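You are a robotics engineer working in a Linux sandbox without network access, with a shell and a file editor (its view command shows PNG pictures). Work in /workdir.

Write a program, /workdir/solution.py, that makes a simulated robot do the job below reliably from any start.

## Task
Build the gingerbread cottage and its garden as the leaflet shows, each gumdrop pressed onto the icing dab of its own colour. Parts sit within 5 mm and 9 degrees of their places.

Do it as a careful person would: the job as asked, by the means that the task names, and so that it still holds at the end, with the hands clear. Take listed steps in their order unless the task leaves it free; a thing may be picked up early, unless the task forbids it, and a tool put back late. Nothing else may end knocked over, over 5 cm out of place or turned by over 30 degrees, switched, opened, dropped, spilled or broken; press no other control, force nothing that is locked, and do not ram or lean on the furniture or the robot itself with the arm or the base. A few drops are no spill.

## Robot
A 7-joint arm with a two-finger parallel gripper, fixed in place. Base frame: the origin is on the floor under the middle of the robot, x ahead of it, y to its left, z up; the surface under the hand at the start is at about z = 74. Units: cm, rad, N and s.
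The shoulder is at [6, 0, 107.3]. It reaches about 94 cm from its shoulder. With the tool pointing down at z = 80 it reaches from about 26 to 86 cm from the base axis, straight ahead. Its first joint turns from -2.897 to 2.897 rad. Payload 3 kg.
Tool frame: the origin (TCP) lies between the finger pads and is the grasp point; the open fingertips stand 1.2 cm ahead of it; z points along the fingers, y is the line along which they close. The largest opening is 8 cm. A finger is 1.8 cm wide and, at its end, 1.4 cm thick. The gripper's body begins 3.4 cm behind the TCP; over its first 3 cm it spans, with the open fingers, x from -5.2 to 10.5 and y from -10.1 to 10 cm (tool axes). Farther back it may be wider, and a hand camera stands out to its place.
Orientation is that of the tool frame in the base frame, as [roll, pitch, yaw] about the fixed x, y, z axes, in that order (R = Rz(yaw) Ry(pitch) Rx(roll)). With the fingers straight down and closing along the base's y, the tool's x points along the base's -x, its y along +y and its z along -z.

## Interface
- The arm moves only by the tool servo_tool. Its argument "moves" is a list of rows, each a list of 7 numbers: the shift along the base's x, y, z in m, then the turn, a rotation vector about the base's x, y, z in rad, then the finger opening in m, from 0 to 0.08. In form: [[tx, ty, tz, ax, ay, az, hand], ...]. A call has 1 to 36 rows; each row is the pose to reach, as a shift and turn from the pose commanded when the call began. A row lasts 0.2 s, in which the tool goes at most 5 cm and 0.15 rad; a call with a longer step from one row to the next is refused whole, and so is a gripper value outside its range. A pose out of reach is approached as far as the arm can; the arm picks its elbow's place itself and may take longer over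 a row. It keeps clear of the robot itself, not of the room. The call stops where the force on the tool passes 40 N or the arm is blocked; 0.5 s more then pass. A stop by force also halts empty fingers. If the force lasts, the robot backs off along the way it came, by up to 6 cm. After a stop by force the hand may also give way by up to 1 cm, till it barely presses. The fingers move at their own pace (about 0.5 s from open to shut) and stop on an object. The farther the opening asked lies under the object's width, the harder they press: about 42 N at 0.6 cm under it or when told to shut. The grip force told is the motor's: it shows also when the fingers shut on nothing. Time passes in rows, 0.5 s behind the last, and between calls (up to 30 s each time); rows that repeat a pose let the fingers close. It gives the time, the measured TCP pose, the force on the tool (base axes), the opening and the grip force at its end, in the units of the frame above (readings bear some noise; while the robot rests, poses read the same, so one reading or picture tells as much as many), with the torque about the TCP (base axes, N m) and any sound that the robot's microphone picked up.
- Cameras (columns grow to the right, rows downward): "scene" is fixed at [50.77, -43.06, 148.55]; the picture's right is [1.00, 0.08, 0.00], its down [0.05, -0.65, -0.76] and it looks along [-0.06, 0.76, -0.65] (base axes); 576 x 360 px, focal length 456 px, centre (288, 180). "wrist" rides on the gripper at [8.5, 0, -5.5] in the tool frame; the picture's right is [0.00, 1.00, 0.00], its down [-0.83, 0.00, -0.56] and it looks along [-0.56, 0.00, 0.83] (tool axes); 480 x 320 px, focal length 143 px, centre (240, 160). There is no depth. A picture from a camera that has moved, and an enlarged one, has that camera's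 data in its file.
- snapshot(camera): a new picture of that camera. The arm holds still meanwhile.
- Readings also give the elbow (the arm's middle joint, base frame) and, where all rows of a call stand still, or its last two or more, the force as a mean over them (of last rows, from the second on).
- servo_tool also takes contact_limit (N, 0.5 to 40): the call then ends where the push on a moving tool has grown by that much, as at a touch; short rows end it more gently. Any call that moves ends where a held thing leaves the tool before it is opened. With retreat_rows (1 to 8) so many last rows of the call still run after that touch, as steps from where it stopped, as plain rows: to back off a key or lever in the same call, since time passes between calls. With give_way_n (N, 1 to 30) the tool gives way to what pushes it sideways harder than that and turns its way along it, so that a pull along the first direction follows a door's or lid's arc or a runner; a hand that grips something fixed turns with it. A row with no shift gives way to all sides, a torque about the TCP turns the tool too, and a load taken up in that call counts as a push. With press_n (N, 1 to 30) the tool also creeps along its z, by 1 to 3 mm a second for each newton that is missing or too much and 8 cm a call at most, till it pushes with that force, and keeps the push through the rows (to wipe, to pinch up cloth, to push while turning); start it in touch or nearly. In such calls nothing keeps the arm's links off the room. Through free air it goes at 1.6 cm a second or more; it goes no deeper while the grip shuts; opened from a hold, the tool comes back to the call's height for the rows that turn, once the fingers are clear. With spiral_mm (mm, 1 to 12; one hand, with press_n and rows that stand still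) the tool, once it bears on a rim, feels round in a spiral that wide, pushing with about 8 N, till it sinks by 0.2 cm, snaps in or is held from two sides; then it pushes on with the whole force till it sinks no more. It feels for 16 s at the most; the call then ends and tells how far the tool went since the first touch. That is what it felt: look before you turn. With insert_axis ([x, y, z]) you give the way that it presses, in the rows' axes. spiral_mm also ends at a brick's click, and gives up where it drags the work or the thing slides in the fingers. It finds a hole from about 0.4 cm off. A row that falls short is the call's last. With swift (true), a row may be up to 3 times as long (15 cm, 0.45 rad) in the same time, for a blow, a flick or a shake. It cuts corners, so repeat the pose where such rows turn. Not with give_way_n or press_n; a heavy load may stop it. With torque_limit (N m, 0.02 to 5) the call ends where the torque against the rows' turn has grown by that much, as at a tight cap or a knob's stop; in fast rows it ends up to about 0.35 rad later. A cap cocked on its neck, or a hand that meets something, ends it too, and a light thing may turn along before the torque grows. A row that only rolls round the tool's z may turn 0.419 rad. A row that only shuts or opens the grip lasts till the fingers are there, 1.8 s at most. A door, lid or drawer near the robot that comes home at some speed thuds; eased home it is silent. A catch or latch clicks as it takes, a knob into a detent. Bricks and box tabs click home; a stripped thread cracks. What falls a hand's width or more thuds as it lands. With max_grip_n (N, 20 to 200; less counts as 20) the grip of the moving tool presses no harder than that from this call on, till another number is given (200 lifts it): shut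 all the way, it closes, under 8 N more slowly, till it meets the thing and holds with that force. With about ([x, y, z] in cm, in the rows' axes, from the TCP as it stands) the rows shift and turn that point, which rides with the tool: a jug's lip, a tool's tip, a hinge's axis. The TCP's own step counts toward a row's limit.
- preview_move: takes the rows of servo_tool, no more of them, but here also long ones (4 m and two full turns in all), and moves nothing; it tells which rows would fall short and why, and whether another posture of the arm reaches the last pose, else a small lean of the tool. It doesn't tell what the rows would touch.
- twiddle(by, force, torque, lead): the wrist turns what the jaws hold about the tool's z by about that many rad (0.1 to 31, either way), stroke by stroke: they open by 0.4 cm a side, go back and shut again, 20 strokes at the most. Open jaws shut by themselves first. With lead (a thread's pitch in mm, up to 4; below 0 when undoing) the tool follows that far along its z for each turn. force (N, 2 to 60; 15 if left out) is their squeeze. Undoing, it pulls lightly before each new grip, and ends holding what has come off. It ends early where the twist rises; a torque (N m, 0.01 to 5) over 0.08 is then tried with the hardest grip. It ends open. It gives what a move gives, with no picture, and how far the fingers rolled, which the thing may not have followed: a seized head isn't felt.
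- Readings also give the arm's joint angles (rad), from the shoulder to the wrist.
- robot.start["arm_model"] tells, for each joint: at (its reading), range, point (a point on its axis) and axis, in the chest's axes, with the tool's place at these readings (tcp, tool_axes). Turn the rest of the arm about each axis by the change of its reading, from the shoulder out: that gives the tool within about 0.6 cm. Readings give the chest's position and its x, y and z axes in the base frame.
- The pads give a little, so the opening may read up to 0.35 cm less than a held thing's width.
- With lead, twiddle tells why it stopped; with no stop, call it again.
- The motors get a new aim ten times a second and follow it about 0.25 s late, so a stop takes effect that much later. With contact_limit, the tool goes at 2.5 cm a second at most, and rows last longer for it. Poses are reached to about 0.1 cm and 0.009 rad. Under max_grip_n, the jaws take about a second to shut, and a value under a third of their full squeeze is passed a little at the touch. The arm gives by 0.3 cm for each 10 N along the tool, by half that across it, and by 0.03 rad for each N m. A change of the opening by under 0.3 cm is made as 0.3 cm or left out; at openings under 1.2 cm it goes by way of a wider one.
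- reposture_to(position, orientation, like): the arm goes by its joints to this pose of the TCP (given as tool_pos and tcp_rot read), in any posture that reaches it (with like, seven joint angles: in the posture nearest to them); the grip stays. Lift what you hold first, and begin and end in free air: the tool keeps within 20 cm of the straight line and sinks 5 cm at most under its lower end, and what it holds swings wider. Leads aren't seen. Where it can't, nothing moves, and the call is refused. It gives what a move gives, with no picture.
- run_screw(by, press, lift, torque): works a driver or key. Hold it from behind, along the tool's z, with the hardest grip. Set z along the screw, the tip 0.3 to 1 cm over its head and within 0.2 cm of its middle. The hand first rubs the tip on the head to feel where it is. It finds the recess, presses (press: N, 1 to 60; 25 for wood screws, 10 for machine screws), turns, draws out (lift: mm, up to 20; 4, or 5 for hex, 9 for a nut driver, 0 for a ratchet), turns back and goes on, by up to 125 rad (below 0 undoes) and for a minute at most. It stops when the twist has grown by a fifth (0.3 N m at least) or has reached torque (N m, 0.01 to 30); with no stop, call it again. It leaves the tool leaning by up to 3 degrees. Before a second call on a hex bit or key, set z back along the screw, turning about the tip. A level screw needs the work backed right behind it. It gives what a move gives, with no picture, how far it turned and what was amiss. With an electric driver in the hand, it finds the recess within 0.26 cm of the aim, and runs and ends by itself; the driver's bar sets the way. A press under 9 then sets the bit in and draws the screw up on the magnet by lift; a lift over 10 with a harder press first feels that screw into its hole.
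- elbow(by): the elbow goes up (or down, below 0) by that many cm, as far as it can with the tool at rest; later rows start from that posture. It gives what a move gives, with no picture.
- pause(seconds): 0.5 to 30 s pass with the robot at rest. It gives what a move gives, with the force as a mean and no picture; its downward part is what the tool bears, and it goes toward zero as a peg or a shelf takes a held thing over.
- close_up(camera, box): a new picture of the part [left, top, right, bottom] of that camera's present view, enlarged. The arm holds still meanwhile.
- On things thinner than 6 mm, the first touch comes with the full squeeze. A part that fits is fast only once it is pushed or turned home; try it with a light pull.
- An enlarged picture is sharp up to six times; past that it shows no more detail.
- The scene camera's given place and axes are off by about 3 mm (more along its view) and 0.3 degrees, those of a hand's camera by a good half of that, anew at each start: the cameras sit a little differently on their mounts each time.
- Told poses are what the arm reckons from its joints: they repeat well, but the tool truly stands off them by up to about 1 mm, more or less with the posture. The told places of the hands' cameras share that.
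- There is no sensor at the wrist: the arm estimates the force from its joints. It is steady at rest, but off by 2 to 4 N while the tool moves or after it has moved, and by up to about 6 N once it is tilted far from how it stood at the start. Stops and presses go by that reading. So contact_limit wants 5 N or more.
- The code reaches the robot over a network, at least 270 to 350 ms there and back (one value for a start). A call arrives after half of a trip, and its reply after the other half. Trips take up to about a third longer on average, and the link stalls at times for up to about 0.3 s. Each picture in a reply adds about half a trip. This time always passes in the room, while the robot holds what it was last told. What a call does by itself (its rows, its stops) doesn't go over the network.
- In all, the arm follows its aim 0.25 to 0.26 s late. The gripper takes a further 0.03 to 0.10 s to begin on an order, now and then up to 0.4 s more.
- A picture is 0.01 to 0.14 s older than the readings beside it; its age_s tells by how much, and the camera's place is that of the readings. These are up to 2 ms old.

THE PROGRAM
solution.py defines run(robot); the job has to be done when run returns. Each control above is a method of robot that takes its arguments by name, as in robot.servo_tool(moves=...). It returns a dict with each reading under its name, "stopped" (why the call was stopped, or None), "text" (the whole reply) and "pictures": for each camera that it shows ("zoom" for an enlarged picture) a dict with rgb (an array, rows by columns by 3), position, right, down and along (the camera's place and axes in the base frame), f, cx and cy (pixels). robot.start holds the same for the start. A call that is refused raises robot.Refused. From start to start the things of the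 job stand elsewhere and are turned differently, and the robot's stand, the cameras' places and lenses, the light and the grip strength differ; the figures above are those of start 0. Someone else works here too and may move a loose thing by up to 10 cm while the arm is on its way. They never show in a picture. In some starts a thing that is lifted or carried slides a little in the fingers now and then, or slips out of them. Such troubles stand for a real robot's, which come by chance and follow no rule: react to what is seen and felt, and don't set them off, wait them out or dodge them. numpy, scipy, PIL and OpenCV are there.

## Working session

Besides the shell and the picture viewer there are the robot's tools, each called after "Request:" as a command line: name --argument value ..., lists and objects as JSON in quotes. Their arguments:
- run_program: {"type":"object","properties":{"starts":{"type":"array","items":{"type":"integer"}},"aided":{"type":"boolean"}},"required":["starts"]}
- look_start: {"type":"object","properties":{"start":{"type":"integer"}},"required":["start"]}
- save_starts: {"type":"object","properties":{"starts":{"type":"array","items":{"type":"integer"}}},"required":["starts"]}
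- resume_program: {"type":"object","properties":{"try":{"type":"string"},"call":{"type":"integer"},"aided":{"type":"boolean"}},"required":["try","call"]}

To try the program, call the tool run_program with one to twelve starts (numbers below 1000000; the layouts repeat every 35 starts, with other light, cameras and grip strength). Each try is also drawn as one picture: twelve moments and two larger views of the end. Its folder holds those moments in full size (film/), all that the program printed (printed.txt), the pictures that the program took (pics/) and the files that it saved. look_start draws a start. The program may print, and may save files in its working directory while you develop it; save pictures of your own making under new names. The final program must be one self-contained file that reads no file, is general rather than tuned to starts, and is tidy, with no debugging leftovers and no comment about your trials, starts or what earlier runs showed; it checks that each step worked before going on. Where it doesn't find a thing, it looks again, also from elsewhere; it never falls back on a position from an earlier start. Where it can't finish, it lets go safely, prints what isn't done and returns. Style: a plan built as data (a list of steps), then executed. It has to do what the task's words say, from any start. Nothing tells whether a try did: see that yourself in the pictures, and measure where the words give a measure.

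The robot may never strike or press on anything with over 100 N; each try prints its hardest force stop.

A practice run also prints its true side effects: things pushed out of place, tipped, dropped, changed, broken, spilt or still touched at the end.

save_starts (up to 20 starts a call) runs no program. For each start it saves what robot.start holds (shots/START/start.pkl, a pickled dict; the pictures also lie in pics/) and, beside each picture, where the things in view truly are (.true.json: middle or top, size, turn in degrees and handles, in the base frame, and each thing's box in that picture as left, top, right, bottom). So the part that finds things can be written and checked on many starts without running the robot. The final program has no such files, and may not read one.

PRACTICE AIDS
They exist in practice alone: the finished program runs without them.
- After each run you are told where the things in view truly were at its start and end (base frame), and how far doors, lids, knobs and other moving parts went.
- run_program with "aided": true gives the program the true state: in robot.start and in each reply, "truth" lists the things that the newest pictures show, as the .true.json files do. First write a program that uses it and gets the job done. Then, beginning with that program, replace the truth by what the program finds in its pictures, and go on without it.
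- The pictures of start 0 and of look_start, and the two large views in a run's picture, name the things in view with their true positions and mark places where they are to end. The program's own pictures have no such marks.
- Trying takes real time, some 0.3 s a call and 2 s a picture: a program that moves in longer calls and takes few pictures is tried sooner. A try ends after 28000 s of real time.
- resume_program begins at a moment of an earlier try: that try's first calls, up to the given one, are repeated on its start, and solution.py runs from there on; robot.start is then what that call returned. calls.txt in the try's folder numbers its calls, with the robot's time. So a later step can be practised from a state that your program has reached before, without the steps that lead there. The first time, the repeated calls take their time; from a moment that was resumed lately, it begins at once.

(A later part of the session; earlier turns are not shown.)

```bash
cd /workdir && wc -l src/*.py && cat src/a_core.py src/b_shapes.py
```

```text
  221 src/a_core.py
  177 src/b_shapes.py
  264 src/c_view.py
  261 src/d_scene.py
   89 src/e_plan.py
  333 src/f_build.py
 1345 total
import itertools
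from collections import namedtuple

import cv2
import numpy as np
from scipy import ndimage
from scipy.spatial import cKDTree
from scipy.spatial.transform import Rotation

TABLE = 74.0
UP = np.array([0.0, 0.0, 1.0])


class Trouble(Exception):
    """Something didn't go as it should."""


# ------------------------------------------------------------------ poses (4 x 4, cm)

def pose(at=(0, 0, 0), turn=(0, 0, 0)):
    T = np.eye(4)
    T[:3, :3] = cv2.Rodrigues(np.array(turn, float))[0]
    T[:3, 3] = at
    return T


def shift(x=0.0, y=0.0, z=0.0):
    return pose((x, y, z))


def rot(x=0.0, y=0.0, z=0.0):
    return pose(turn=(x, y, z))


def inv(T):
    U = np.eye(4)
    U[:3, :3] = T[:3, :3].T
    U[:3, 3] = -T[:3, :3].T @ T[:3, 3]
    return U


def apply(T, points):
    return np.asarray(points, float) @ T[:3, :3].T + T[:3, 3]


def rotvec(T):
    return Rotation.from_matrix(T[:3, :3]).as_rotvec()


def yaw_of(T):
    return np.arctan2(T[1, 0], T[0, 0])


def wrap(angle):
    return (angle + np.pi) % (2 * np.pi) - np.pi


def unit(v):
    return v / np.maximum(np.linalg.norm(v, axis=-1, keepdims=True), 1e-9)


def lean(tool):
    """How far the fingers point away from straight down."""
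    return np.arctan2(np.hypot(*tool[:2, 2]), -tool[2, 2])


def hand_down(heading, tilt=0.0):
    """Fingers down, the camera looking along heading; tilt swings the fingers that way."""
    return rot(z=heading) @ rot(y=np.pi - tilt)


# ------------------------------------------------------------------ the arm

class Arm:
    """Kinematics and motion. Keeps the commanded pose, from which the rows count."""

    def __init__(self, robot):
        self.robot = robot
        start, model = robot.start, robot.start["arm_model"]
        chest = shift(*start["chest position"])
        chest[:3, :3] = np.array(start["chest axes"]).T
        self.points = apply(chest, model["point"])
        self.axes = unit(np.array(model["axis"]) @ chest[:3, :3].T)
        self.zero = np.array(model["at"])
        self.limits = np.array(model["range"])
        self.shoulder = self.points[0]
        self.read(start)
        self.home = self.tool.copy()
        self.aim = self.tool.copy()
        self.opening = 8.0
        self.heard = ""
        self.trust = 0.0

    def read(self, reply):
        self.reply = reply
        self.tool = shift(*reply["tool_pos"])
        self.tool[:3, :3] = Rotation.from_euler("xyz", reply["tcp_rot"]).as_matrix()
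        self.joints = np.array(reply["joint angles"])
        self.force = np.array(reply["contact_force"])
        self.gap, self.grip_force = reply["finger_gap"], reply["finger_force"]

    def rebase(self, seen):
        """Brings the commanded pose in line with the finer pose that comes with a picture."""
        position = self.trust * self.aim[:3, 3] + (1 - self.trust) * seen[:3, 3]
        self.aim = seen.copy()
        self.aim[:3, 3] = position
        self.trust = 0.4

    def azimuth(self, point):
        return np.arctan2(point[1] - self.shoulder[1], point[0] - self.shoulder[0])

    def radius(self, point):
        return np.hypot(*(point[:2] - self.shoulder[:2]))

    def polar(self, azimuth, radius, z):
        return np.array([*(self.shoulder[:2] + radius * np.array([np.cos(azimuth), np.sin(azimuth)])), z])

    def forward(self, q):
        """The tool's pose, the joints' points and their axes at the angles q."""
        T, points, axes = np.eye(4), [], []
        for point, axis, angle in zip(self.points, self.axes, q - self.zero):
            points.append(apply(T, point))
            axes.append(T[:3, :3] @ axis)
            step = pose(turn=axis * angle)
            step[:3, 3] = point - step[:3, :3] @ point
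            T = T @ step
        return T @ self.home, np.array(points), np.array(axes)

    def solve(self, T):
        """Elbow-up joint angles for the pose T, or None if it isn't within easy reach."""
        azimuth = self.azimuth(T[:3, 3])
        middle = self.limits[6].mean()
        roll = middle + wrap(azimuth - np.arctan2(-T[0, 1], T[1, 1]) - middle)
        q = np.array([azimuth, 0.5, 0.0, 1.6, 0.0, 1.0, roll])
        low, high = self.limits[:, 0] + 0.12, self.limits[:, 1] - 0.12
        low[3] = 0.65
        for _ in range(40):
            now, points, axes = self.forward(q)
            error = np.r_[T[:3, 3] - now[:3, 3], 30 * rotvec(T @ inv(now))]
            if np.abs(error).max() < 0.05:
                q[6] = middle + wrap(q[6] - middle)
                return q if low[6] < q[6] < high[6] else None
            J = np.c_[np.cross(axes, now[:3, 3] - points), 30 * axes].T
            step = J.T @ np.linalg.solve(J @ J.T + 2 * np.eye(6), error)
            q += step * min(1, 0.5 / np.abs(step).max())
            q[:6] = np.clip(q[:6], low[:6], high[:6])
        return None

    def line(self, start, end, step=4.0, swing=0.13):
        """Poses along the straight way from start to end."""
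        way, turn = end[:3, 3] - start[:3, 3], rotvec(end @ inv(start))
        count = int(max(1, np.ceil(np.linalg.norm(way) / step), np.ceil(np.linalg.norm(turn) / swing)))
        poses = []
        for share in np.arange(1, count + 1) / count:
            T = pose(turn=turn * share) @ start
            T[:3, 3] = start[:3, 3] + way * share
            poses.append(T)
        return poses

    def arc(self, start, end, joints, inward):
        """Poses round the shoulder from start to end, rolling the way that leads to the joint angles."""
        (a, lean_a, heading_a), (b, lean_b, heading_b) = (self.stance(T) for T in (start, end))
        b[0] = a[0] + wrap(b[0] - a[0])
        likely = b[0] - a[0] - (0 if joints is None else joints[6] - self.joints[6])
        spin = likely + wrap(heading_b - heading_a - likely)
        length = np.linalg.norm((b - a) * [max(a[1], b[1]), 1, 1]) + 3 * inward
        turning = abs(spin) + np.linalg.norm(lean_b - lean_a) + abs(b[0] - a[0] - spin) * max(lean(start), lean(end))
        count = int(np.ceil(max(length / 3.6, turning / 0.125)))
        poses = []
        for share in [*(np.arange(count) + 0.5) / max(count, 1), 1]:
            azimuth, radius, z = a + (b - a) * share
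            tip = rot(z=azimuth)[:3, :3] @ (lean_a + (lean_b - lean_a) * share)
            at = self.polar(azimuth, radius - inward * np.sin(np.pi * share), z)
            poses.append(pose(at, tip) @ hand_down(heading_a + spin * share))
        return poses

    def stance(self, T):
        """A pose as its azimuth, radius and height, the turn that tips it (in axes that turn with the azimuth), its heading."""
        tip = unit(np.cross(-UP, T[:3, 2])) * lean(T)
        azimuth = self.azimuth(T[:3, 3])
        return (np.array([azimuth, self.radius(T[:3, 3]), T[2, 3]]), rot(z=-azimuth)[:3, :3] @ tip,
                yaw_of(pose(turn=-tip) @ T) + np.pi)

    def follow(self, poses, **options):
        """Sends the poses as rows. Returns why the arm stopped, or None."""
        poses = list(poses)
        while poses:
            rows = []
            while poses and len(rows) < 36:
                turn = rotvec(poses[0] @ inv(self.aim))
                if rows and np.linalg.norm(turn) > 2.9:
                    break
                last = poses.pop(0)
                rows.append([*(last[:3, 3] - self.aim[:3, 3]) / 100, *turn, self.opening / 100])
            self.read(self.robot.servo_tool(moves=[[float(v) for v in row] for row in rows], **options))
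            self.heard += "".join(line for line in self.reply["text"].splitlines() if "heard" in line)
            astray = np.linalg.norm(self.tool[:3, 3] - last[:3, 3]) > 1.0 + 0.08 * np.linalg.norm(self.force)
            if self.reply["stopped"] or astray:
                self.aim, self.trust = self.tool.copy(), 0.0
                return self.reply["stopped"] or "fell short"
            if np.abs(last - self.aim).max() > 2:
                self.trust = 0.0
            self.aim = last
        return None

    def move(self, *ends, step=4.0, **options):
        poses = [self.aim]
        for end in ends:
            poses += self.line(poses[-1], end, step)
        return self.follow(poses[1:], **options)

    def raise_elbow(self):
        """Brings back an elbow that has wandered off sideways."""
        if abs(self.joints[2]) > 0.6:
            self.read(self.robot.elbow(by=30))
            self.aim, self.trust = self.tool.copy(), 0.0

    def jaws(self, opening):
        self.opening = opening
        self.follow([self.aim])
        return self.gap


# ------------------------------------------------------------------ shapes

class Prism:
    """An outline in the x-y plane of `frame`, drawn out along its z from low to high."""

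    def __init__(self, colour, outline, low, high, frame=np.eye(4)):
        outline = np.array(outline, float)
        ahead = np.roll(outline, -1, 0)
        if (outline[:, 0] * ahead[:, 1] - outline[:, 1] * ahead[:, 0]).sum() < 0:
            outline = outline[::-1]
        self.colour, self.outline, self.low, self.high, self.frame = colour, outline, low, high, frame
        self.sides = np.roll(outline, -1, 0) - outline
        self.rings = apply(frame, [[[x, y, z] for x, y in outline] for z in (low, high)])

    def placed(self, T):
        return Prism(self.colour, self.outline, self.low, self.high, T @ self.frame)

    def edges(self, pitch):
        """Points along the edges, each with the edge's direction and its two faces' normals."""
        normals = unit(np.c_[self.sides[:, 1], -self.sides[:, 0], np.zeros(len(self.sides))]) @ self.frame[:3, :3].T
        axis, rows = self.frame[:3, 2], []
        for k, normal in enumerate(normals):
            (a, b), (c, d) = self.rings[:, k], self.rings[:, (k + 1) % len(normals)]
            for start, end, other in ((a, c, -axis), (b, d, axis), (a, b, normals[k - 1])):
                length = np.linalg.norm(end - start)
                if length > 0.22:
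                    count = max(1, round(length / pitch))
                    for share in (np.arange(count) + 1) / (count + 1):
                        rows.append([start + share * (end - start), (end - start) / length, normal, other])
        return np.reshape(rows, (-1, 4, 3))

    def cloud(self, pitch=0.7):
        """Points over both ends and the edges, for clearances."""
        low, high = self.outline.min(0), self.outline.max(0)
        grid = np.mgrid[low[0] + 0.2:high[0]:1.5 * pitch, low[1] + 0.2:high[1]:1.5 * pitch].reshape(2, -1).T
        grid = grid[self.contains(grid)]
        ends = [apply(self.frame, np.c_[grid, np.full(len(grid), z)]) for z in (self.low, self.high)]
        return np.concatenate([*self.rings, self.edges(pitch)[:, 0], *ends])

    def crossings(self, a, b):
        way, to = (b - a)[:, None], self.outline[None] - a[:, None]
        det = way[..., 0] * self.sides[:, 1] - way[..., 1] * self.sides[:, 0] + 1e-12
        t = (to[..., 0] * self.sides[:, 1] - to[..., 1] * self.sides[:, 0]) / det
        s = (to[..., 0] * way[..., 1] - to[..., 1] * way[..., 0]) / det
        return ((t >= 0) & (t < 1) & (s >= 0) & (s < 1)).sum(1)

    def contains(self, points):
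        return self.crossings(points, points + [313.7, 171.3]) % 2 == 1

    def hides(self, eye, points):
        """Which of the points can't be seen from eye because of this prism."""
        back = inv(self.frame)
        eye, way = apply(back, eye), apply(back, points) - apply(back, eye)
        ends = (np.array([[self.low], [self.high]]) - eye[2]) / (way[:, 2] + 1e-12)
        near, far = np.maximum(ends.min(0), 0), np.minimum(ends.max(0), 1)
        a, b = (eye[:2] + way[:, :2] * np.clip(t, 0, 1)[:, None] for t in (near, far))
        return (near < far) & ((self.crossings(a, b) > 0) | self.contains(a))


class Shape:
    """Prisms, the first one lowest, and marks: points on edges that show in a picture."""

    def __init__(self, prisms, marks=None, pitch=0.3):
        self.prisms = prisms
        marks = marks or [(prism.colour, prism.edges(pitch)) for prism in prisms]
        self.marks = np.concatenate([rows for _, rows in marks])
        self.colours = np.concatenate([[colour] * len(rows) for colour, rows in marks])
        self.cloud = np.concatenate([prism.cloud() for prism in prisms])
        self.low, self.high = self.cloud.min(0), self.cloud.max(0)
        self.middle = (self.low + self.high) / 2

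    def placed(self, T):
        return [prism.placed(T) for prism in self.prisms]


def rectangle(x0, x1, y0, y1):
    return [(x0, y0), (x1, y0), (x1, y1), (x0, y1)]


def block(colour, x0, x1, y0, y1, z0, z1):
    return Prism(colour, rectangle(x0, x1, y0, y1), z0, z1)


def circle(radius, x=0.0, y=0.0, count=16):
    angles = np.arange(count) * 2 * np.pi / count
    return np.c_[x + radius * np.cos(angles), y + radius * np.sin(angles)]


def plate(colour, half):
    """An upright biscuit, given by the right half of its outline, with its foot's middle at the origin."""
    outline = half + [(-x, z) for x, z in half[::-1] if x]
    return Shape([Prism(colour, outline, -0.3, 0.3, rot(x=np.pi / 2))], pitch=0.2)


def notch(x, mouth, floor):
    lip = mouth + np.sign(floor - mouth) * 0.28
    return [(x - 0.53, mouth), (x - 0.34, lip), (x - 0.34, floor), (x + 0.34, floor), (x + 0.34, lip), (x + 0.53, mouth)]


def gumdrop(colour):
    """A stack of discs; its marks lie on the smooth skin, with normals a little to either side."""
    profile = np.array([(1.02, 0), (1.01, 0.4), (1.0, 0.8), (0.98, 1.25), (0.88, 1.54), (0.7, 1.78), (0.37, 1.92), (0, 1.95)])
    discs = [Prism(colour, circle(r1), z0, z1) for (_, z0), (r1, z1) in zip(profile[:-2], profile[1:])]
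    rows = []
    for k, (radius, z) in enumerate(profile[:-1]):
        below = np.array([0, -1.0]) if k == 0 else unit((profile[k] - profile[k - 1])[::-1] * [1, -1])
        above = unit((profile[k + 1] - profile[k])[::-1] * [1, -1])
        for angle in np.arange(32) * np.pi / 16:
            turn, side = rot(z=angle)[:3, :3], np.pi / 32
            rows.append(np.array([[radius, 0, z], [0, 1, 0], [below[0], 0, below[1]], [above[0], 0, above[1]]]) @ turn.T)
            middle, along = (profile[k] + profile[k + 1]) / 2, unit(profile[k + 1] - profile[k])
            rows.append(np.array([[middle[0], 0, middle[1]], [along[0], 0, along[1]],
                                  [above[0], -side, above[1]], [above[0], side, above[1]]]) @ turn.T)
    return Shape(discs, [(colour, np.array(rows))])


def rim(prism, pitch, side):
    """Marks round the prism's top that count as an outline from anywhere above; side is -1 round a hole."""
    rows = prism.edges(pitch)
    rows = rows[rows[:, 3, 2] > 0.5]
    rows[:, 2] = 0.01 * side * rows[:, 2] - UP
    return rows


def board():
    """The cake board, with the middle of its iced top at the origin."""
    slots = [block("dark", x - a, x + a, y - b, y + b, -0.01, 0) for x, y, a, b in SLOTS]
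    dabs = [Prism(colour, circle(1.21, x, y, 24), 0, 0.2) for colour, (x, y) in DABS.items()]
    marks = [("white", rim(slot, 0.3, -1)) for slot in slots] + [(dab.colour, dab.edges(0.4)) for dab in dabs]
    marks.append(("foil", rim(block("foil", -14.48, 14.48, -11.98, 11.98, -1.21, -1.2), 1.2, 1)))
    return Shape([block("white", -14, 14, -11.5, 11.5, -2, -0.01)] + slots + dabs, marks)


SLOTS = [(-8.7, 3.5, 0.33, 6.46), (-0.3, 3.5, 0.33, 6.46), (-6.1, -3.4, 0.33, 1.26),
         (9.0, 5.5, 1.46, 0.33), (-10.0, -9.5, 3.06, 0.33), (1.2, -9.5, 3.06, 0.33)]
DABS = {"red": (2.5, -5.2), "yellow": (7.0, -3.0), "green": (7.5, -8.0), "purple": (11.6, -5.2)}
GABLE = notch(4.2, 0, 3.1) + [(5.8, 0), (5.8, 2.8), (6.67, 3.35), (7.78, 4.62), (7.22, 5.1), (6.56, 4.48), (0.2, 9.8)]
BOUGHS = [(1.4, 1.2), (3.2, 1.2), (1.8, 3.4), (2.6, 3.4), (1.35, 5.4), (1.9, 5.4)]
SHAPES = {
    "board": board(),
    "wall": plate("biscuit", [(6.4, 0), (6.4, 6.9)] + notch(4.8, 6.9, 3.9)[::-1]),
    "window gable": plate("biscuit", GABLE),
    "doorway gable": plate("biscuit", [(0, 4.3), (0.92, 3.92), (1.3, 3.0), (1.3, 0)] + GABLE),
    "door": plate("red", [(1.2, 0), (1.2, 3.9), (1.11, 4.36), (0.85, 4.75), (0.46, 5.01), (0, 5.1)]),
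    "forked tree": plate("fir", [(1.4, 0)] + [(x, z + 1) for x, z in BOUGHS] + [(0.95, 8)] + notch(0, 8, 4.4)[:2:-1]),
    "pointed tree": plate("fir", notch(0, 0, 3.6)[3:] + [(1.4, 0)] + BOUGHS + [(0, 8.6)]),
    "fence": plate("biscuit", [(3, 0), (3, 3.4), (2.25, 4.2), (1.5, 3.4), (0.75, 4.2), (0, 3.4)]),
    "roof": Shape([block("biscuit", -4.15, 4.15, -6.4, 6.4, 0, 0.6)]
                  + [block("pink", -0.83, 0.83, y - 0.83, y + 0.83, 0.6, 2.0) for y in (-4, 0, 4)]),
    "wafer": Shape([Prism("wafer", circle(0.7), -6, 6, shift(z=0.7) @ rot(y=np.pi / 2))]),
    "big rack": Shape([block("dark", -6.45, 6.45, -8.0, 8.0, 0, 2.0)]),
    "small rack": Shape([block("dark", -3.7, 3.7, -8.9, 8.9, 0, 2.0)]),
    "leaflet": Shape([Prism("paper", rectangle(-21, 21, 0, 29.7), -0.3, 0, rot(x=1.09))], pitch=1.0),
    **{colour + " gumdrop": gumdrop(colour) for colour in DABS},
}
RACKS = {
    "big rack": [("wall", -5.7), ("wall", -1.9), ("window gable", 1.9), ("doorway gable", 5.7)],
    "small rack": [("forked tree", -7.2), ("pointed tree", -3.6), ("door", 0), ("fence", 3.6), ("fence", 7.2)],
}


def hand_boxes(gap):
    """The hand as boxes (x0, x1, y0, y1, z0, z1) in the tool's frame: fingers first."""
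    finger = [(0.9, 0, 1.4, -0.7, 1.2), (1.0, 0.7, 1.8, -1.3, -0.7), (1.0, 1.0, 2.2, -1.9, -1.3), (1.1, 1.1, 2.6, -3.4, -1.9)]
    boxes = [(-x, x, *sorted((side * (gap / 2 + a), side * (gap / 2 + b))), z0, z1)
             for x, a, b, z0, z1 in finger for side in (-1, 1)]
    return np.array(boxes + [(-2.0, 2.0, -10.1, 10.1, -6.0, -3.4), (-3.0, 3.0, -10.3, 10.3, -11, -6.0),
                             (-5.3, -2.0, -2.5, 2.5, -7.0, -3.4), (6.8, 10.7, -1.6, 1.6, -9.5, -4.6),
                             (2.0, 7.0, -1.0, 1.0, -9.5, -6.5), (-6.0, 6.0, -6.0, 6.0, -28, -10.5)])


def pads(gap):
    """The two dark finger pads in the tool's frame."""
    outline = [(-0.9, -0.6), (0.9, -0.6), (0.9, 0.88), (0.58, 1.2), (-0.58, 1.2), (-0.9, 0.88)]
    return Shape([Prism("dark", outline, low, low + 0.95, rot(x=np.pi / 2)) for low in (gap / 2, -gap / 2 - 0.95)], pitch=0.15)
```

```bash
cd /workdir && cat src/c_view.py
```

```text
# ------------------------------------------------------------------ pictures

# log(red / green), log(blue / green), their spread, least and most brightness, all against the board's white
COLOURS = {
    "table": (0.07, -0.34, 0.06, 0.3, 2), "tray": (-0.42, 0.24, 0.2, 0.2, 2), "white": (0, 0, 0.06, 0.55, 2),
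    "paper": (0.02, -0.09, 0.06, 0.45, 2), "dark": (-0.09, 0.05, 0.14, 0, 0.38), "biscuit": (0.48, -0.47, 0.11, 0.12, 2),
    "pink": (0.45, 0.19, 0.11, 0.3, 2), "wafer": (0.24, -0.5, 0.06, 0.3, 2), "fir": (-0.5, -0.48, 0.15, 0.08, 2),
    "red": (1.1, 0.0, 0.25, 0.2, 2), "yellow": (0.18, -1.25, 0.25, 0.3, 2), "green": (-0.75, -0.64, 0.2, 0.2, 2),
    "purple": (0.53, 0.68, 0.2, 0.15, 2), "foil": (0, 0.04, 0.06, 0.3, 2),
}
MOUNT = shift(8.5, 0, -5.56) @ rot(y=-0.597) @ rot(z=np.pi / 2)


def strangeness(rgb, colour):
    """How many spreads the white-balanced pixels lie from the colour."""
    red, blue, spread, least, most = COLOURS[colour]
    logs = np.log(rgb + 0.01)
    bright = rgb.max(-1)
    hue = np.hypot(logs[..., 0] - logs[..., 1] - red, (logs[..., 2] - logs[..., 1] - blue) / 1.3) / spread
    return np.hypot(hue, np.maximum(np.maximum(least - bright, bright - most), 0) / 0.06)


def likeness(rgb, colour):
    return 1 / (1 + (strangeness(rgb, colour) / 1.7) ** 4)


class View:
    """One picture of the wrist camera, white-balanced, with the camera's corrected pose."""

    def __init__(self, picture, white, amend, gap):
        self.told = shift(*picture["position"])
        axes = np.array([picture[key] for key in ("right", "down", "along")]).T
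        self.told[:3, :3] = Rotation.from_matrix(axes).as_matrix()
        self.f, self.centre = picture["f"], np.array([picture["cx"], picture["cy"]]) - 0.5
        self.rgb = (np.asarray(picture["rgb"]) / white).astype(np.float32)
        self.T = self.told @ amend
        self.tool = self.told @ inv(MOUNT)
        boxes = hand_boxes(gap)[:9] + [-0.15, 0.15, -0.05, 0.05, -0.1, 0.15]
        self.hand = [block("white", *box).placed(self.tool) for box in boxes]

    @property
    def eye(self):
        return self.T[:3, 3]

    def project(self, points):
        local = apply(inv(self.T), points)
        return self.centre + self.f * local[..., :2] / np.maximum(local[..., 2:], 0.05)

    def sample(self, pixels):
        pixels = pixels.astype(np.float32)
        return cv2.remap(self.rgb, pixels[..., 0], pixels[..., 1], cv2.INTER_LINEAR, borderValue=(1, 0, 1))

    def shows(self, points, blockers=(), border=5):
        pixels = self.project(points)
        seen = ((pixels > border) & (pixels < np.array(self.rgb.shape[1::-1]) - border)).all(1)
        for prism in [*blockers, *self.hand]:
            seen[seen] = ~prism.hides(self.eye, points[seen])
        return seen

    def top_view(self, centre, half, scale):
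        """The level plane through centre as this picture shows it: rows along y, columns along x."""
        steps = (np.arange(2 * half + 1) - half) / scale
        return self.sample(self.project(centre + np.dstack([*np.meshgrid(steps, steps), np.zeros((len(steps),) * 2)])))


def stencil(prisms, eye, centre, half, scale):
    """Which prism, counted from 1, the top view round centre would show at each pixel."""
    labels = np.zeros((2 * half + 1,) * 2, np.uint8)
    floor = prisms[0].rings[..., 2].max()
    for label, prism in enumerate(prisms, 1):
        rings = prism.rings.copy()
        if label > 1:
            rings[..., 2] = np.maximum(rings[..., 2], floor)
        flat = eye + (rings - eye) * ((centre[2] - eye[2]) / np.minimum(rings[..., 2:] - eye[2], -1))
        low, high = np.round(((flat - centre)[..., :2] * scale + half) * 16).astype(np.int32)
        for polygon in (low, high, *np.stack([low, high, np.roll(high, -1, 0), np.roll(low, -1, 0)], 1)):
            cv2.fillPoly(labels, [polygon], label, shift=4)
    return labels


def match(view, prisms, near, radius, yaws, scale, taken):
    """The best score, and its pose, of the prisms' coloured silhouette over places round near and the yaws."""
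    corners = np.concatenate([prism.rings.reshape(-1, 3) for prism in prisms])
    centre = near + UP * prisms[0].rings[..., 2].max()
    slant = np.linalg.norm((view.eye - near)[:2]) / (view.eye[2] - near[2])
    size = 1.25 * np.linalg.norm(corners[:, :2], axis=1).max() + np.ptp(corners[:, 2]) * min(slant, 1.5) + 1.5
    half, span = int(size * scale), int(np.ceil(radius * scale))
    top = view.top_view(centre, half + span, scale)
    colours = np.array([""] + [prism.colour for prism in prisms])
    maps = {colour: likeness(top, colour) for colour in set(colours[1:])}
    ground = np.maximum(likeness(top, "table"), likeness(top, "tray")) - maps[colours[1]]
    steps = (np.arange(2 * span + 1) - span) / scale
    places = near[:2] + np.dstack(np.meshgrid(steps, steps))
    barred = np.zeros(places.shape[:2], bool)
    for T, extent in taken:
        barred |= (np.abs((places - T[:2, 3]) @ rot(z=yaw_of(T))[:2, :2]) < extent).all(2)
    best = (-1.0, shift(*near))
    for yaw in yaws:
        labels = stencil([prism.placed(shift(*near) @ rot(z=yaw)) for prism in prisms], view.eye, centre, half, scale)
        away = cv2.distanceTransform((labels == 0).astype(np.uint8), cv2.DIST_L2, 3)
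        ring = ((away > 0) & (away <= max(0.7 * scale, 2))).astype(np.float32)
        masks = {colour: (colours[labels] == colour).astype(np.float32) for colour in maps}
        weights = {colour: mask.sum() ** 0.3 for colour, mask in masks.items() if mask.any()}
        body = sum(cv2.matchTemplate(maps[colour], masks[colour] * (weight / masks[colour].sum()), cv2.TM_CCORR)
                   for colour, weight in weights.items()) / sum(weights.values())
        scores = body * (1 + cv2.matchTemplate(ground, ring / ring.sum(), cv2.TM_CCORR)) / 2
        scores[barred] = -1
        where = np.unravel_index(scores.argmax(), scores.shape)
        if scores[where] > best[0]:
            best = (float(scores[where]), shift(*places[where], near[2]) @ rot(z=yaw))
    return best


def search(view, prisms, near, radius, yaws, scale, taken=()):
    """Looks for a thing that stands within radius of near, but not in the `taken` rectangles (pose, half size)."""
    score, T = match(view, prisms, near, radius, yaws, scale, taken)
    if np.linalg.norm(T[:3, 3] - near) > 3:
        score, T = match(view, prisms, T[:3, 3], 4, yaws, scale, taken)
    fine = yaw_of(T) + np.arange(-3, 4) * 0.035 if len(yaws) > 1 else yaws
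    return match(view, prisms, T[:3, 3], 1.2, fine, 2 * scale, taken)


def trace(view, shape, T, reach, blockers):
    """For the marks in view: their points, their normals in the picture and up to three edges found along those."""
    points, along, first, second = (shape.marks @ T[:3, :3].T).transpose(1, 0, 2)
    points = points + T[:3, 3]
    sight = unit(view.eye - points)
    facing = np.sort([(first * sight).sum(1), (second * sight).sum(1)], 0)
    outline = facing[0] <= 0
    crease = (facing[0] > 0.2) & ((first * second).sum(1) < 0.6)
    keep = (facing[1] > 0) & (outline | crease) & (np.abs((along * sight).sum(1)) < 0.995)
    outward = unit(first + second)
    keep[keep] = view.shows((points + 0.1 * outward + 0.05 * sight)[keep], [*shape.placed(T), *blockers])
    for prism in blockers:
        alike = keep & outline & (shape.colours == prism.colour)
        if alike.any():
            keep[alike] = ~prism.hides(view.eye, (points + 0.06 * outward - 25 * sight)[alike])
    if not keep.any():
        return None
    points, along, outward, outline, colours = (a[keep] for a in (points, along, outward, outline, shape.colours))
    pixels = view.project(points)
    tangent = unit(view.project(points + 0.01 * along) - pixels)
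    normal = tangent[:, ::-1] * [1, -1]
    normal *= np.sign(((view.project(points + 0.01 * outward) - pixels) * normal).sum(1))[:, None]
    zoom = view.f / apply(inv(view.T), points)[:, 2]
    limit = np.clip(reach * zoom, 2.0, 45)
    steps = np.arange(-np.ceil(limit.max()) - 4, np.ceil(limit.max()) + 4.1, 0.5)
    lines = pixels[:, None] + steps[:, None] * normal[:, None]
    profile = sum(view.sample(lines + side * tangent[:, None]) for side in (-1.2, 0, 1.2)) / 3
    smooth = ndimage.gaussian_filter1d(profile, 1.5, axis=1)
    slope = np.linalg.norm(ndimage.gaussian_filter1d(profile, 1.8, axis=1, order=1), axis=2)
    strange = np.zeros_like(slope)
    for colour in set(colours):
        strange[colours == colour] = strangeness(smooth[colours == colour], colour)
    light = smooth.mean(2)
    inside, outside = np.roll(strange, 5, 1), np.roll(strange, -5, 1)
    drop = np.where((colours == "white")[:, None], (np.roll(light, 4, 1) - np.roll(light, -4, 1)) * 25, outside - inside)
    suits = np.where(outline[:, None], np.clip(drop / 2, 0, 1), 0.5 * (outside < 2.2)) * (inside < 2.6)
    peak = (slope > np.roll(slope, 1, 1)) & (slope >= np.roll(slope, -1, 1)) & (np.abs(steps) <= limit[:, None])
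    merit = peak * suits * np.clip(slope / 0.03 - 0.2, 0, 1) ** 0.5 * (1 + np.minimum(slope, 0.1) * 5) / 1.5
    rows, picks = np.arange(len(points))[:, None], np.clip(np.argsort(-merit, 1)[:, :3], 1, len(steps) - 2)
    a, b, c = (slope[rows, picks + k] for k in (-1, 0, 1))
    offsets = steps[picks] + 0.5 * np.clip(0.5 * (a - c) / (a - 2 * b + c - 1e-9), -1, 1)
    return dict(points=shape.marks[keep, 0], normal=normal, zoom=zoom, noise=np.hypot(0.35, 0.015 * zoom), outline=outline,
                merit=merit[rows, picks], found=(pixels * normal).sum(1)[:, None] + offsets)


def misfit(view, sighting, T, tolerance, swell=0.0):
    """Each mark's distance from the likeliest edge, in units of its noise, and the weight that it earns."""
    noise = sighting["noise"][:, None]
    expected = (view.project(apply(T, sighting["points"])) * sighting["normal"]).sum(1)[:, None]
    gaps = expected + swell * noise * sighting["outline"][:, None] - sighting["found"]
    weights = sighting["merit"] / (1 + (gaps / np.hypot(1.5 * noise, tolerance * sighting["zoom"][:, None])) ** 2) ** 2
    rows, picks = np.arange(len(gaps)), weights.argmax(1)
    return (gaps / noise)[rows, picks], weights[rows, picks]


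def adjust(views, shape, place, slack, reach, blockers=(), blur=1.0):
    """Fits numbers, expected within slack of zero, so that the shape's edges meet those in the pictures.

    place(numbers, view) gives the shape's pose for a view. Blur may swell the outline a little in each picture.
    Returns the numbers and the share of the outline that was found.
    """
    count = len(slack)
    slack = np.r_[slack, np.full(len(views), blur)]
    numbers = np.zeros(len(slack))
    for scope in (reach, reach / 2, min(reach / 4, 0.1)):
        sightings = [(k, view, trace(view, shape, place(numbers[:count], view), scope, blockers))
                     for k, view in enumerate(views, count)]
        sightings = [entry for entry in sightings if entry[2]]
        for tolerance in scope * np.array([0.8, 0.5, 0.3, 0.15, 0.1]):
            normal, pull = np.eye(len(slack)), -numbers / slack
            for k, view, sighting in sightings:
                gaps, weights = misfit(view, sighting, place(numbers[:count], view), tolerance, numbers[k])
                tries = numbers[:count] + 1e-3 * np.r_[np.zeros((1, count)), np.diag(slack[:count])]
                pixels = np.array([view.project(apply(place(row, view), sighting["points"])) for row in tries])
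                slopes = np.zeros((len(gaps), len(slack)))
                slopes[:, :count] = (((pixels[1:] - pixels[0]) * sighting["normal"]).sum(2) * 1e3 / sighting["noise"]).T
                slopes[:, k] = sighting["outline"] * blur
                weights = weights * min(1, 40 / len(gaps)) / (1 + (tolerance / 0.06) ** 2)
                normal += slopes.T @ (slopes * weights[:, None])
                pull -= slopes.T @ (gaps * weights)
            numbers = numbers + slack * np.linalg.solve(normal, pull)
    hits = []
    for k, view, sighting in sightings:
        gaps, weights = misfit(view, sighting, place(numbers[:count], view), 0.03, numbers[k])
        hits += list(((np.abs(gaps) < 3.5) & (weights > 0.01))[sighting["outline"]])
    return numbers[:count], sum(hits) / max(len(hits), 12)


def fit(views, shape, T, slack, reach, blockers=()):
    """The shape's pose near T; slack is how far it may be shifted along and turned about its own axes."""
    numbers, share = adjust(views, shape, lambda x, view: T @ pose(x[:3], x[3:]), slack, reach, blockers)
    return T @ pose(numbers[:3], numbers[3:]), share


def slide(view, shape, hold, blockers):
    """How far a held part has slid out along the fingers, going by the ends of its outline."""
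    slides = np.arange(-0.1, 1.0, 0.025)
    sighting = trace(view, shape, view.tool @ shift(z=0.35) @ hold, 0.7, blockers)
    if sighting is None:
        return 0.0
    expected = np.array([(view.project(apply(view.tool @ shift(z=z) @ hold, sighting["points"])) * sighting["normal"]).sum(1)
                         for z in slides])
    rate = np.abs(expected[-1] - expected[0]) / np.ptp(slides) + 1e-6
    gaps = (expected[..., None] - sighting["found"]) / rate[:, None]
    votes = (sighting["merit"] / (1 + (gaps / 0.08) ** 2) ** 2).max(2)
    scores = votes[:, sighting["outline"] & (rate > 0.3 * sighting["zoom"])].sum(1)
    return slides[scores.argmax()] if scores.max() > scores[np.abs(slides) < 0.13].max() + 0.9 else 0.0


class Camera:
    """The wrist camera. Every picture also tells the arm where its commanded pose really lies."""

    def __init__(self, arm):
        self.arm = arm
        self.white = np.array([200.0, 200.0, 195.0])
        self.amend = np.eye(4)
        self.lens = View(arm.robot.start["pictures"]["wrist"], self.white, self.amend, arm.gap)

    def shoot(self, points):
        """A picture that is enlarged to just hold the points."""
        size = np.array(self.lens.rgb.shape[1::-1], float)
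        self.lens.T = self.arm.aim @ MOUNT
        pixels = np.clip(self.lens.project(points), 0, size)
        half = size * np.clip(1.12 * (np.ptp(pixels, axis=0) / size).max(), 1 / 6, 1) / 2
        middle = np.clip((pixels.min(0) + pixels.max(0)) / 2, half, size - half)
        reply = self.arm.robot.close_up(camera="wrist", box=[float(v) for v in (*middle - half, *middle + half)])
        view = View(reply["pictures"]["zoom"], self.white, self.amend, self.arm.gap)
        self.arm.rebase(view.tool)
        return view

    def calibrate(self):
        """Finds how the camera sits on its mount from where it sees the finger pads."""
        gap = self.arm.jaws(3.0)
        view = self.shoot(apply(self.arm.aim, 1.2 * pads(gap).cloud))
        view.hand = view.hand[2:]
        numbers, share = adjust([view], pads(gap), lambda x, _: view.told @ inv(pose(x[:3], x[3:])) @ inv(MOUNT),
                                [0.15] * 3 + [0.002] * 3, 0.4)
        if share > 0.5:
            self.amend = pose(numbers[:3], numbers[3:])
        return share > 0.5
```

```bash
cd /workdir && cat src/d_scene.py
```

```text
# ------------------------------------------------------------------ what is where

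FULL_TURN = np.arange(45) * 2 * np.pi / 45
# how a thing is searched for: its yaws, pixels per cm, and the slack of its fit (shifts and turns, in its own axes)
SEARCH = {
    "board": (FULL_TURN, 1.6, [0.5, 0.5, 0.02, 0.001, 0.001, 0.04]),
    "rack": (FULL_TURN, 2.0, [0.5, 0.5, 0.02, 0.001, 0.001, 0.04]),
    "roof": (FULL_TURN[:23], 3.0, [0.5, 0.5, 0.2, 0.02, 0.02, 0.05]),
    "wafer": (FULL_TURN[:23], 3.5, [0.5, 0.5, 0.3, 0.001, 0.03, 0.05]),
    "gumdrop": ([0.0], 5.0, [0.5, 0.5, 0.3, 0.001, 0.001, 0.001]),
}
LEVELS = {"board": TABLE + 2, "rack": TABLE}
IN_RACK = [0.4, 0.2, 0.03, 0.03, 0.004, 0.02]


class Thing:
    """A thing with its pose, which rides with its carrier: the rack that it stands in, or the board."""

    def __init__(self, name, carrier=None, local=None):
        self.name, self.kind, self.shape = name, name.split()[-1], SHAPES[name]
        self.carrier, self.local = carrier, local
        self.on_edge = any(name == part for content in RACKS.values() for part, _ in content)
        self.placed = False

    @property
    def T(self):
        if self.carrier is None:
            return self.local
        return None if self.carrier.T is None else self.carrier.T @ self.local

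    @T.setter
    def T(self, T):
        self.local = T if self.carrier is None else inv(self.carrier.T) @ T

    @property
    def cloud(self):
        return apply(self.T, self.shape.cloud)


def box_round(point, half, height=0.0):
    return point + np.array(list(itertools.product((-half, half), (-half, half), (-height, height))))


def clearance(tool, boxes, cloud):
    """How far each of the boxes, given in the tool's frame, is from the cloud and the table."""
    local = apply(inv(tool), cloud)
    local = local[((local > boxes[:, 0::2].min(0) - 3) & (local < boxes[:, 1::2].max(0) + 3)).all(1), None]
    beyond = np.maximum(boxes[:, 0::2] - local, local - boxes[:, 1::2])
    distance = np.linalg.norm(np.maximum(beyond, 0), axis=2) + np.minimum(beyond.max(2), 0)
    lowest = np.minimum(boxes[:, 0::2] * tool[2, :3], boxes[:, 1::2] * tool[2, :3]).sum(1) + tool[2, 3]
    return np.minimum(distance.min(0, initial=3.0), lowest - TABLE)


class Scene:
    """Knows the things on the table, finds them and moves the hand about between them."""

    def __init__(self, robot):
        self.arm = Arm(robot)
        self.camera = Camera(self.arm)
        self.board, self.leaflet = Thing("board"), Thing("leaflet")
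        self.things = [self.board, self.leaflet]
        for name, content in RACKS.items():
            rack = Thing(name)
            self.things += [rack] + [Thing(part, rack, shift(0, y, 0.8)) for part, y in content]
        self.things += [Thing(name) for name in ("roof", "roof", "wafer", *(colour + " gumdrop" for colour in DABS))]
        self.held, self.hold = None, np.eye(4)

    def others(self, *without):
        return [thing for thing in self.things if thing.T is not None and thing is not self.held and thing not in without]

    def obstacles(self, *without):
        return np.concatenate([np.zeros((0, 3))] + [thing.cloud for thing in self.others(*without)])

    def blockers(self, thing):
        """The prisms that may hide a part of the thing from the camera."""
        near = self.arm.aim[:3, 3] if thing is self.held else thing.T[:3, 3]
        prisms = [prism for other in self.others(thing) if np.linalg.norm((other.T[:3, 3] - near)[:2]) < 28
                  for prism in other.shape.placed(other.T) if prism.high - prism.low > 0.02]
        if self.held not in (None, thing):
            prisms += self.held.shape.placed(self.arm.aim @ self.hold)
        return prisms

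    def boxes(self):
        """The hand with what it holds."""
        boxes = hand_boxes(self.arm.gap)
        if self.held:
            cloud = apply(self.hold, self.held.shape.cloud)
            boxes = np.r_[boxes, [np.c_[cloud.min(0), cloud.max(0)].ravel()]]
        return boxes

    def route(self, goal):
        """Poses up, across and down to the goal, high enough to pass over everything and within reach."""
        arm, cloud, boxes, routes = self.arm, self.obstacles(), self.boxes(), []
        joints = arm.solve(goal)
        for rise, inward in itertools.product(np.arange(0, 41, 2), (0, 4, 9)):
            height = min(arm.aim[2, 3], goal[2, 3]) + rise
            start, end = (shift(z=max(0, height - T[2, 3])) @ T for T in (arm.aim, goal))
            way = arm.arc(start, end, joints, inward)
            if rise == 40 or all(clearance(T, boxes, cloud).min() > 2.5 for T in [start, way[-1], *way]):
                routes.append(arm.line(arm.aim, start, 2.5) + [start] + way + arm.line(end, goal, 2.5))
                if all(arm.solve(T) is not None for T in way[1:-1:2]):
                    return routes[-1]
                if len(routes) == 6:
                    break
        return routes[0]

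    def travel(self, goal):
        for _ in range(3):
            if not self.held:
                self.arm.raise_elbow()
            stop = self.arm.follow(self.route(goal))
            if stop != "fell short":
                break
            self.note("short", self.arm.joints, (self.arm.tool - goal)[:3, 3])
            self.arm.raise_elbow()
        if stop:
            raise Trouble(f"the arm was stopped on its way ({stop})")

    def viewpoints(self, point, height, slant=0.0, facing=None):
        """Poses from which the camera looks at the point, the handiest first, each from another side."""
        arm, cloud, boxes, found = self.arm, self.obstacles(), self.boxes(), []
        headings = arm.azimuth(point) + np.arange(4) * np.pi / 2 if facing is None else facing
        for heading in headings:
            for tilt, more, extra in ((-0.3, 0, 0), (-0.3, 0, 6), (0, 0.3, 0), (0.2, 0.5, 0), (-0.6, -0.3, 0), (0, 0.4, 8)):
                eye = point + (height + extra) * (UP - np.tan(slant + more) * rot(z=heading)[:3, 0])
                T = shift(*eye) @ hand_down(heading, tilt + 0.7 * slant) @ shift(*-MOUNT[:3, 3])
                q = arm.solve(T)
                if slant + more < 1 and q is not None and q[3] > 1.0 and clearance(T, boxes, cloud).min() > 2.5:
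                    found.append((abs(q[6] - arm.joints[6]) + 5 * abs(more) + 0.1 * extra, T))
                    break
        return [T for _, T in sorted(found, key=lambda pair: pair[0])]

    def spot(self, thing, view, near, radius):
        """Searches the picture for the thing, with all that it carries. Returns a score and the pose."""
        yaws, scale, _ = SEARCH[thing.kind]
        prisms = thing.shape.prisms + [prism for other in self.things if other.carrier is thing
                                       for prism in other.shape.placed(other.local)]
        taken = [(other.T, other.shape.high[:2] + min(thing.shape.high[:2]) / 2) for other in self.others(thing)
                 if other.kind in ("board", "rack") or other.name == thing.name]
        return search(view, prisms, np.r_[near[:2], LEVELS.get(thing.kind, TABLE)], radius, yaws, scale, taken)

    def refit(self, thing, views, reach, slack=None, enough=0.5):
        """Fits the thing's pose to the pictures. Returns whether it is there."""
        slack = SEARCH[thing.kind][2] if slack is None else slack
        T = shift(*thing.T[:2, 3], LEVELS[thing.kind]) @ rot(z=yaw_of(thing.T)) if thing.kind in LEVELS else thing.T
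        T, share = fit(views, thing.shape, T, slack, reach, self.blockers(thing))
        self.note("refit", thing.name, share, (inv(thing.T) @ T)[:3, 3], rotvec(inv(thing.T) @ T))
        if share > enough:
            thing.T = T
        return share > enough

    def turn_right_way(self, rack, view):
        """A rack looks the same either way round, so the outlines of the biscuits in it decide."""
        def agreement(T):
            rack.T = T
            return sum(fit([view], part.shape, part.T, IN_RACK, 0.5, self.blockers(part))[1]
                       for part in self.others() if part.carrier is rack)

        rack.T = max((rack.T, rack.T @ rot(z=np.pi)), key=agreement)

    def sweep(self, azimuth, offsets):
        """Pictures from high up, at these angles round the shoulder."""
        for offset in offsets:
            point = self.arm.polar(azimuth + offset, 60, TABLE)
            self.travel(shift(*point + 42 * UP) @ hand_down(azimuth + offset + np.pi / 2, -0.3) @ shift(*-MOUNT[:3, 3]))
            yield self.camera.shoot(apply(shift(*point) @ rot(z=azimuth + offset), box_round(0, 1) * [32, 20, 0]))

    def survey(self):
        """Finds the board, where the fixed camera points or else anywhere in reach, and then all the rest."""
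        arm, fixed = self.arm, self.arm.robot.start["pictures"]["scene"]
        focus = np.array(fixed["position"]) + np.array(fixed["along"]) * (TABLE - fixed["position"][2]) / fixed["along"][2]
        arm.move(shift(z=max(0, TABLE + 32 - arm.aim[2, 3])) @ arm.aim)
        for view in self.sweep(arm.azimuth(focus), (0, -0.4, 0.4, 0.8, -0.8, -1.2)):
            score, T = self.spot(self.board, view, view.eye, 26)
            if score > 0.33:
                self.board.T = T
                if self.refit(self.board, [view], 1.0):
                    break
        else:
            raise Trouble("the cake board isn't in sight")
        icing = apply(self.board.T, np.mgrid[-13:13.1, -10:10.1, 0:1].reshape(3, -1).T)
        self.camera.white = self.camera.white * np.median(view.sample(view.project(icing)[None])[0], 0)
        calibrated, views = self.camera.calibrate(), []
        for view in self.sweep(arm.azimuth(self.board.T[:3, 3]), (-0.7, -0.35, 0, 0.35, 0.7)):
            views.append(view)
            calibrated = calibrated or self.camera.calibrate()
        self.find_leaflet()
        for thing in self.things[2:]:
            if thing.carrier is None:
                score, T = max((self.spot(thing, view, view.eye, 32) for view in views), key=lambda pair: pair[0])
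                thing.T = T if score > 0.4 else None
                self.note("survey", thing.name, score, T[:3, 3])

    def find_leaflet(self):
        """The leaflet stands behind the board and is only in the way; its foot tells where."""
        arm, middle = self.arm, self.board.T[:3, 3]
        azimuth = arm.azimuth(middle)
        near = arm.polar(azimuth, arm.radius(middle) + 24, TABLE)
        self.travel(shift(*arm.polar(azimuth, arm.radius(middle) - 5, TABLE + 36)) @ hand_down(azimuth, -0.1))
        view = self.camera.shoot(box_round(near, 34))
        foot = Prism("paper", rectangle(-21, 21, 0, 4), -0.3, 0, self.leaflet.shape.prisms[0].frame)
        score, T = search(view, [foot], near, 12, azimuth - np.pi / 2 + np.arange(-5, 6) * 0.14, 1.5)
        self.note("leaflet", score, T[:3, 3], self.camera.white, self.camera.amend[:3, 3])
        if score > 0.25:
            self.leaflet.T = T
            self.refit(self.leaflet, [view], 2.0, [2, 2, 0.05, 0.003, 0.003, 0.1])

    def locate(self, thing):
        """Finds a thing on the table afresh: where it last was, from two sides, then all over. Returns the picture."""
        for wide in (False, True):
            if wide:
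                views = self.sweep(self.arm.azimuth(self.board.T[:3, 3]), (0.9, 0.55, 0.2, -0.15, -0.5, -0.85))
                score, T = max((self.spot(thing, view, view.eye, 34) for view in views), key=lambda pair: pair[0])
                thing.T = T if score > 0.3 else None
            if thing.T is None:
                continue
            near, size = thing.T[:3, 3], max(thing.shape.high[:2])
            for viewpoint in self.viewpoints(near, 22 + size)[:2]:
                self.travel(viewpoint)
                view = self.camera.shoot(box_round(near, 8 + size / 2))
                score, T = self.spot(thing, view, near, 12)
                self.note("spot", thing.name, score, T[:3, 3] - near)
                if score > 0.4:
                    thing.T = T
                    if self.refit(thing, [view], 0.7):
                        if thing.kind == "rack":
                            self.turn_right_way(thing, view)
                        return view
        raise Trouble(f"the {thing.name} isn't in sight")

    def examine(self, thing):
        """Measures a part that should stand in its rack or on the board, a biscuit by its face. Returns the picture."""
        middle, expected, blockers = apply(thing.T, thing.shape.middle), thing.T, self.blockers(thing)
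        marks = apply(expected, thing.shape.marks[:, 0] + 0.1 * unit(thing.shape.marks[:, 2:].sum(1)))

        def hidden(T):
            return np.any([prism.hides((T @ MOUNT)[:3, 3], marks) for prism in blockers], 0).mean().round(1)

        if thing.on_edge:
            viewpoints = self.viewpoints(middle, 19, 0.65, yaw_of(expected) + np.pi / 2 + np.array([0, np.pi, 0.5, np.pi - 0.5]))
            slack, starts = [0.5, 0.1, 0.4, 0.04, 0.08, 0.03], [shift(), shift(z=1), shift(1.3), shift(-1.3)]
            starts += [shift(-2 * tilt, 0, 0.5) @ rot(y=tilt) for tilt in (0.2, -0.2, 0.4, -0.4)]
        else:
            viewpoints = self.viewpoints(middle, 19, 0.65) if thing.kind == "gumdrop" else self.viewpoints(middle, 22)
            slack, starts = [0.6, 0.6, 0.15, 0.03, 0.05, 0.08], [shift(), shift(1.2), shift(-1.2), shift(y=1.2), shift(y=-1.2)]
        for viewpoint in sorted(viewpoints, key=hidden)[:2]:
            self.travel(viewpoint)
            view = self.camera.shoot(np.r_[thing.cloud, box_round(middle, 5, 3)])
            self.refit(thing.carrier, [view], 0.4, [0.1, 0.1, 0.02, 0.001, 0.001, 0.003])
            blockers, best = self.blockers(thing), (None, 0.6)
            for start in starts:
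                best = max(best, fit([view], thing.shape, thing.T @ start, slack, 0.9, blockers), key=lambda pair: pair[1])
                if best[1] > 0.8:
                    break
            if best[0] is not None:
                self.note("examine", best[1], (inv(thing.T) @ best[0])[:3, 3], rotvec(inv(thing.T) @ best[0]))
                thing.T = best[0]
                return view
        raise Trouble(f"the {thing.name} isn't where it should be")
```

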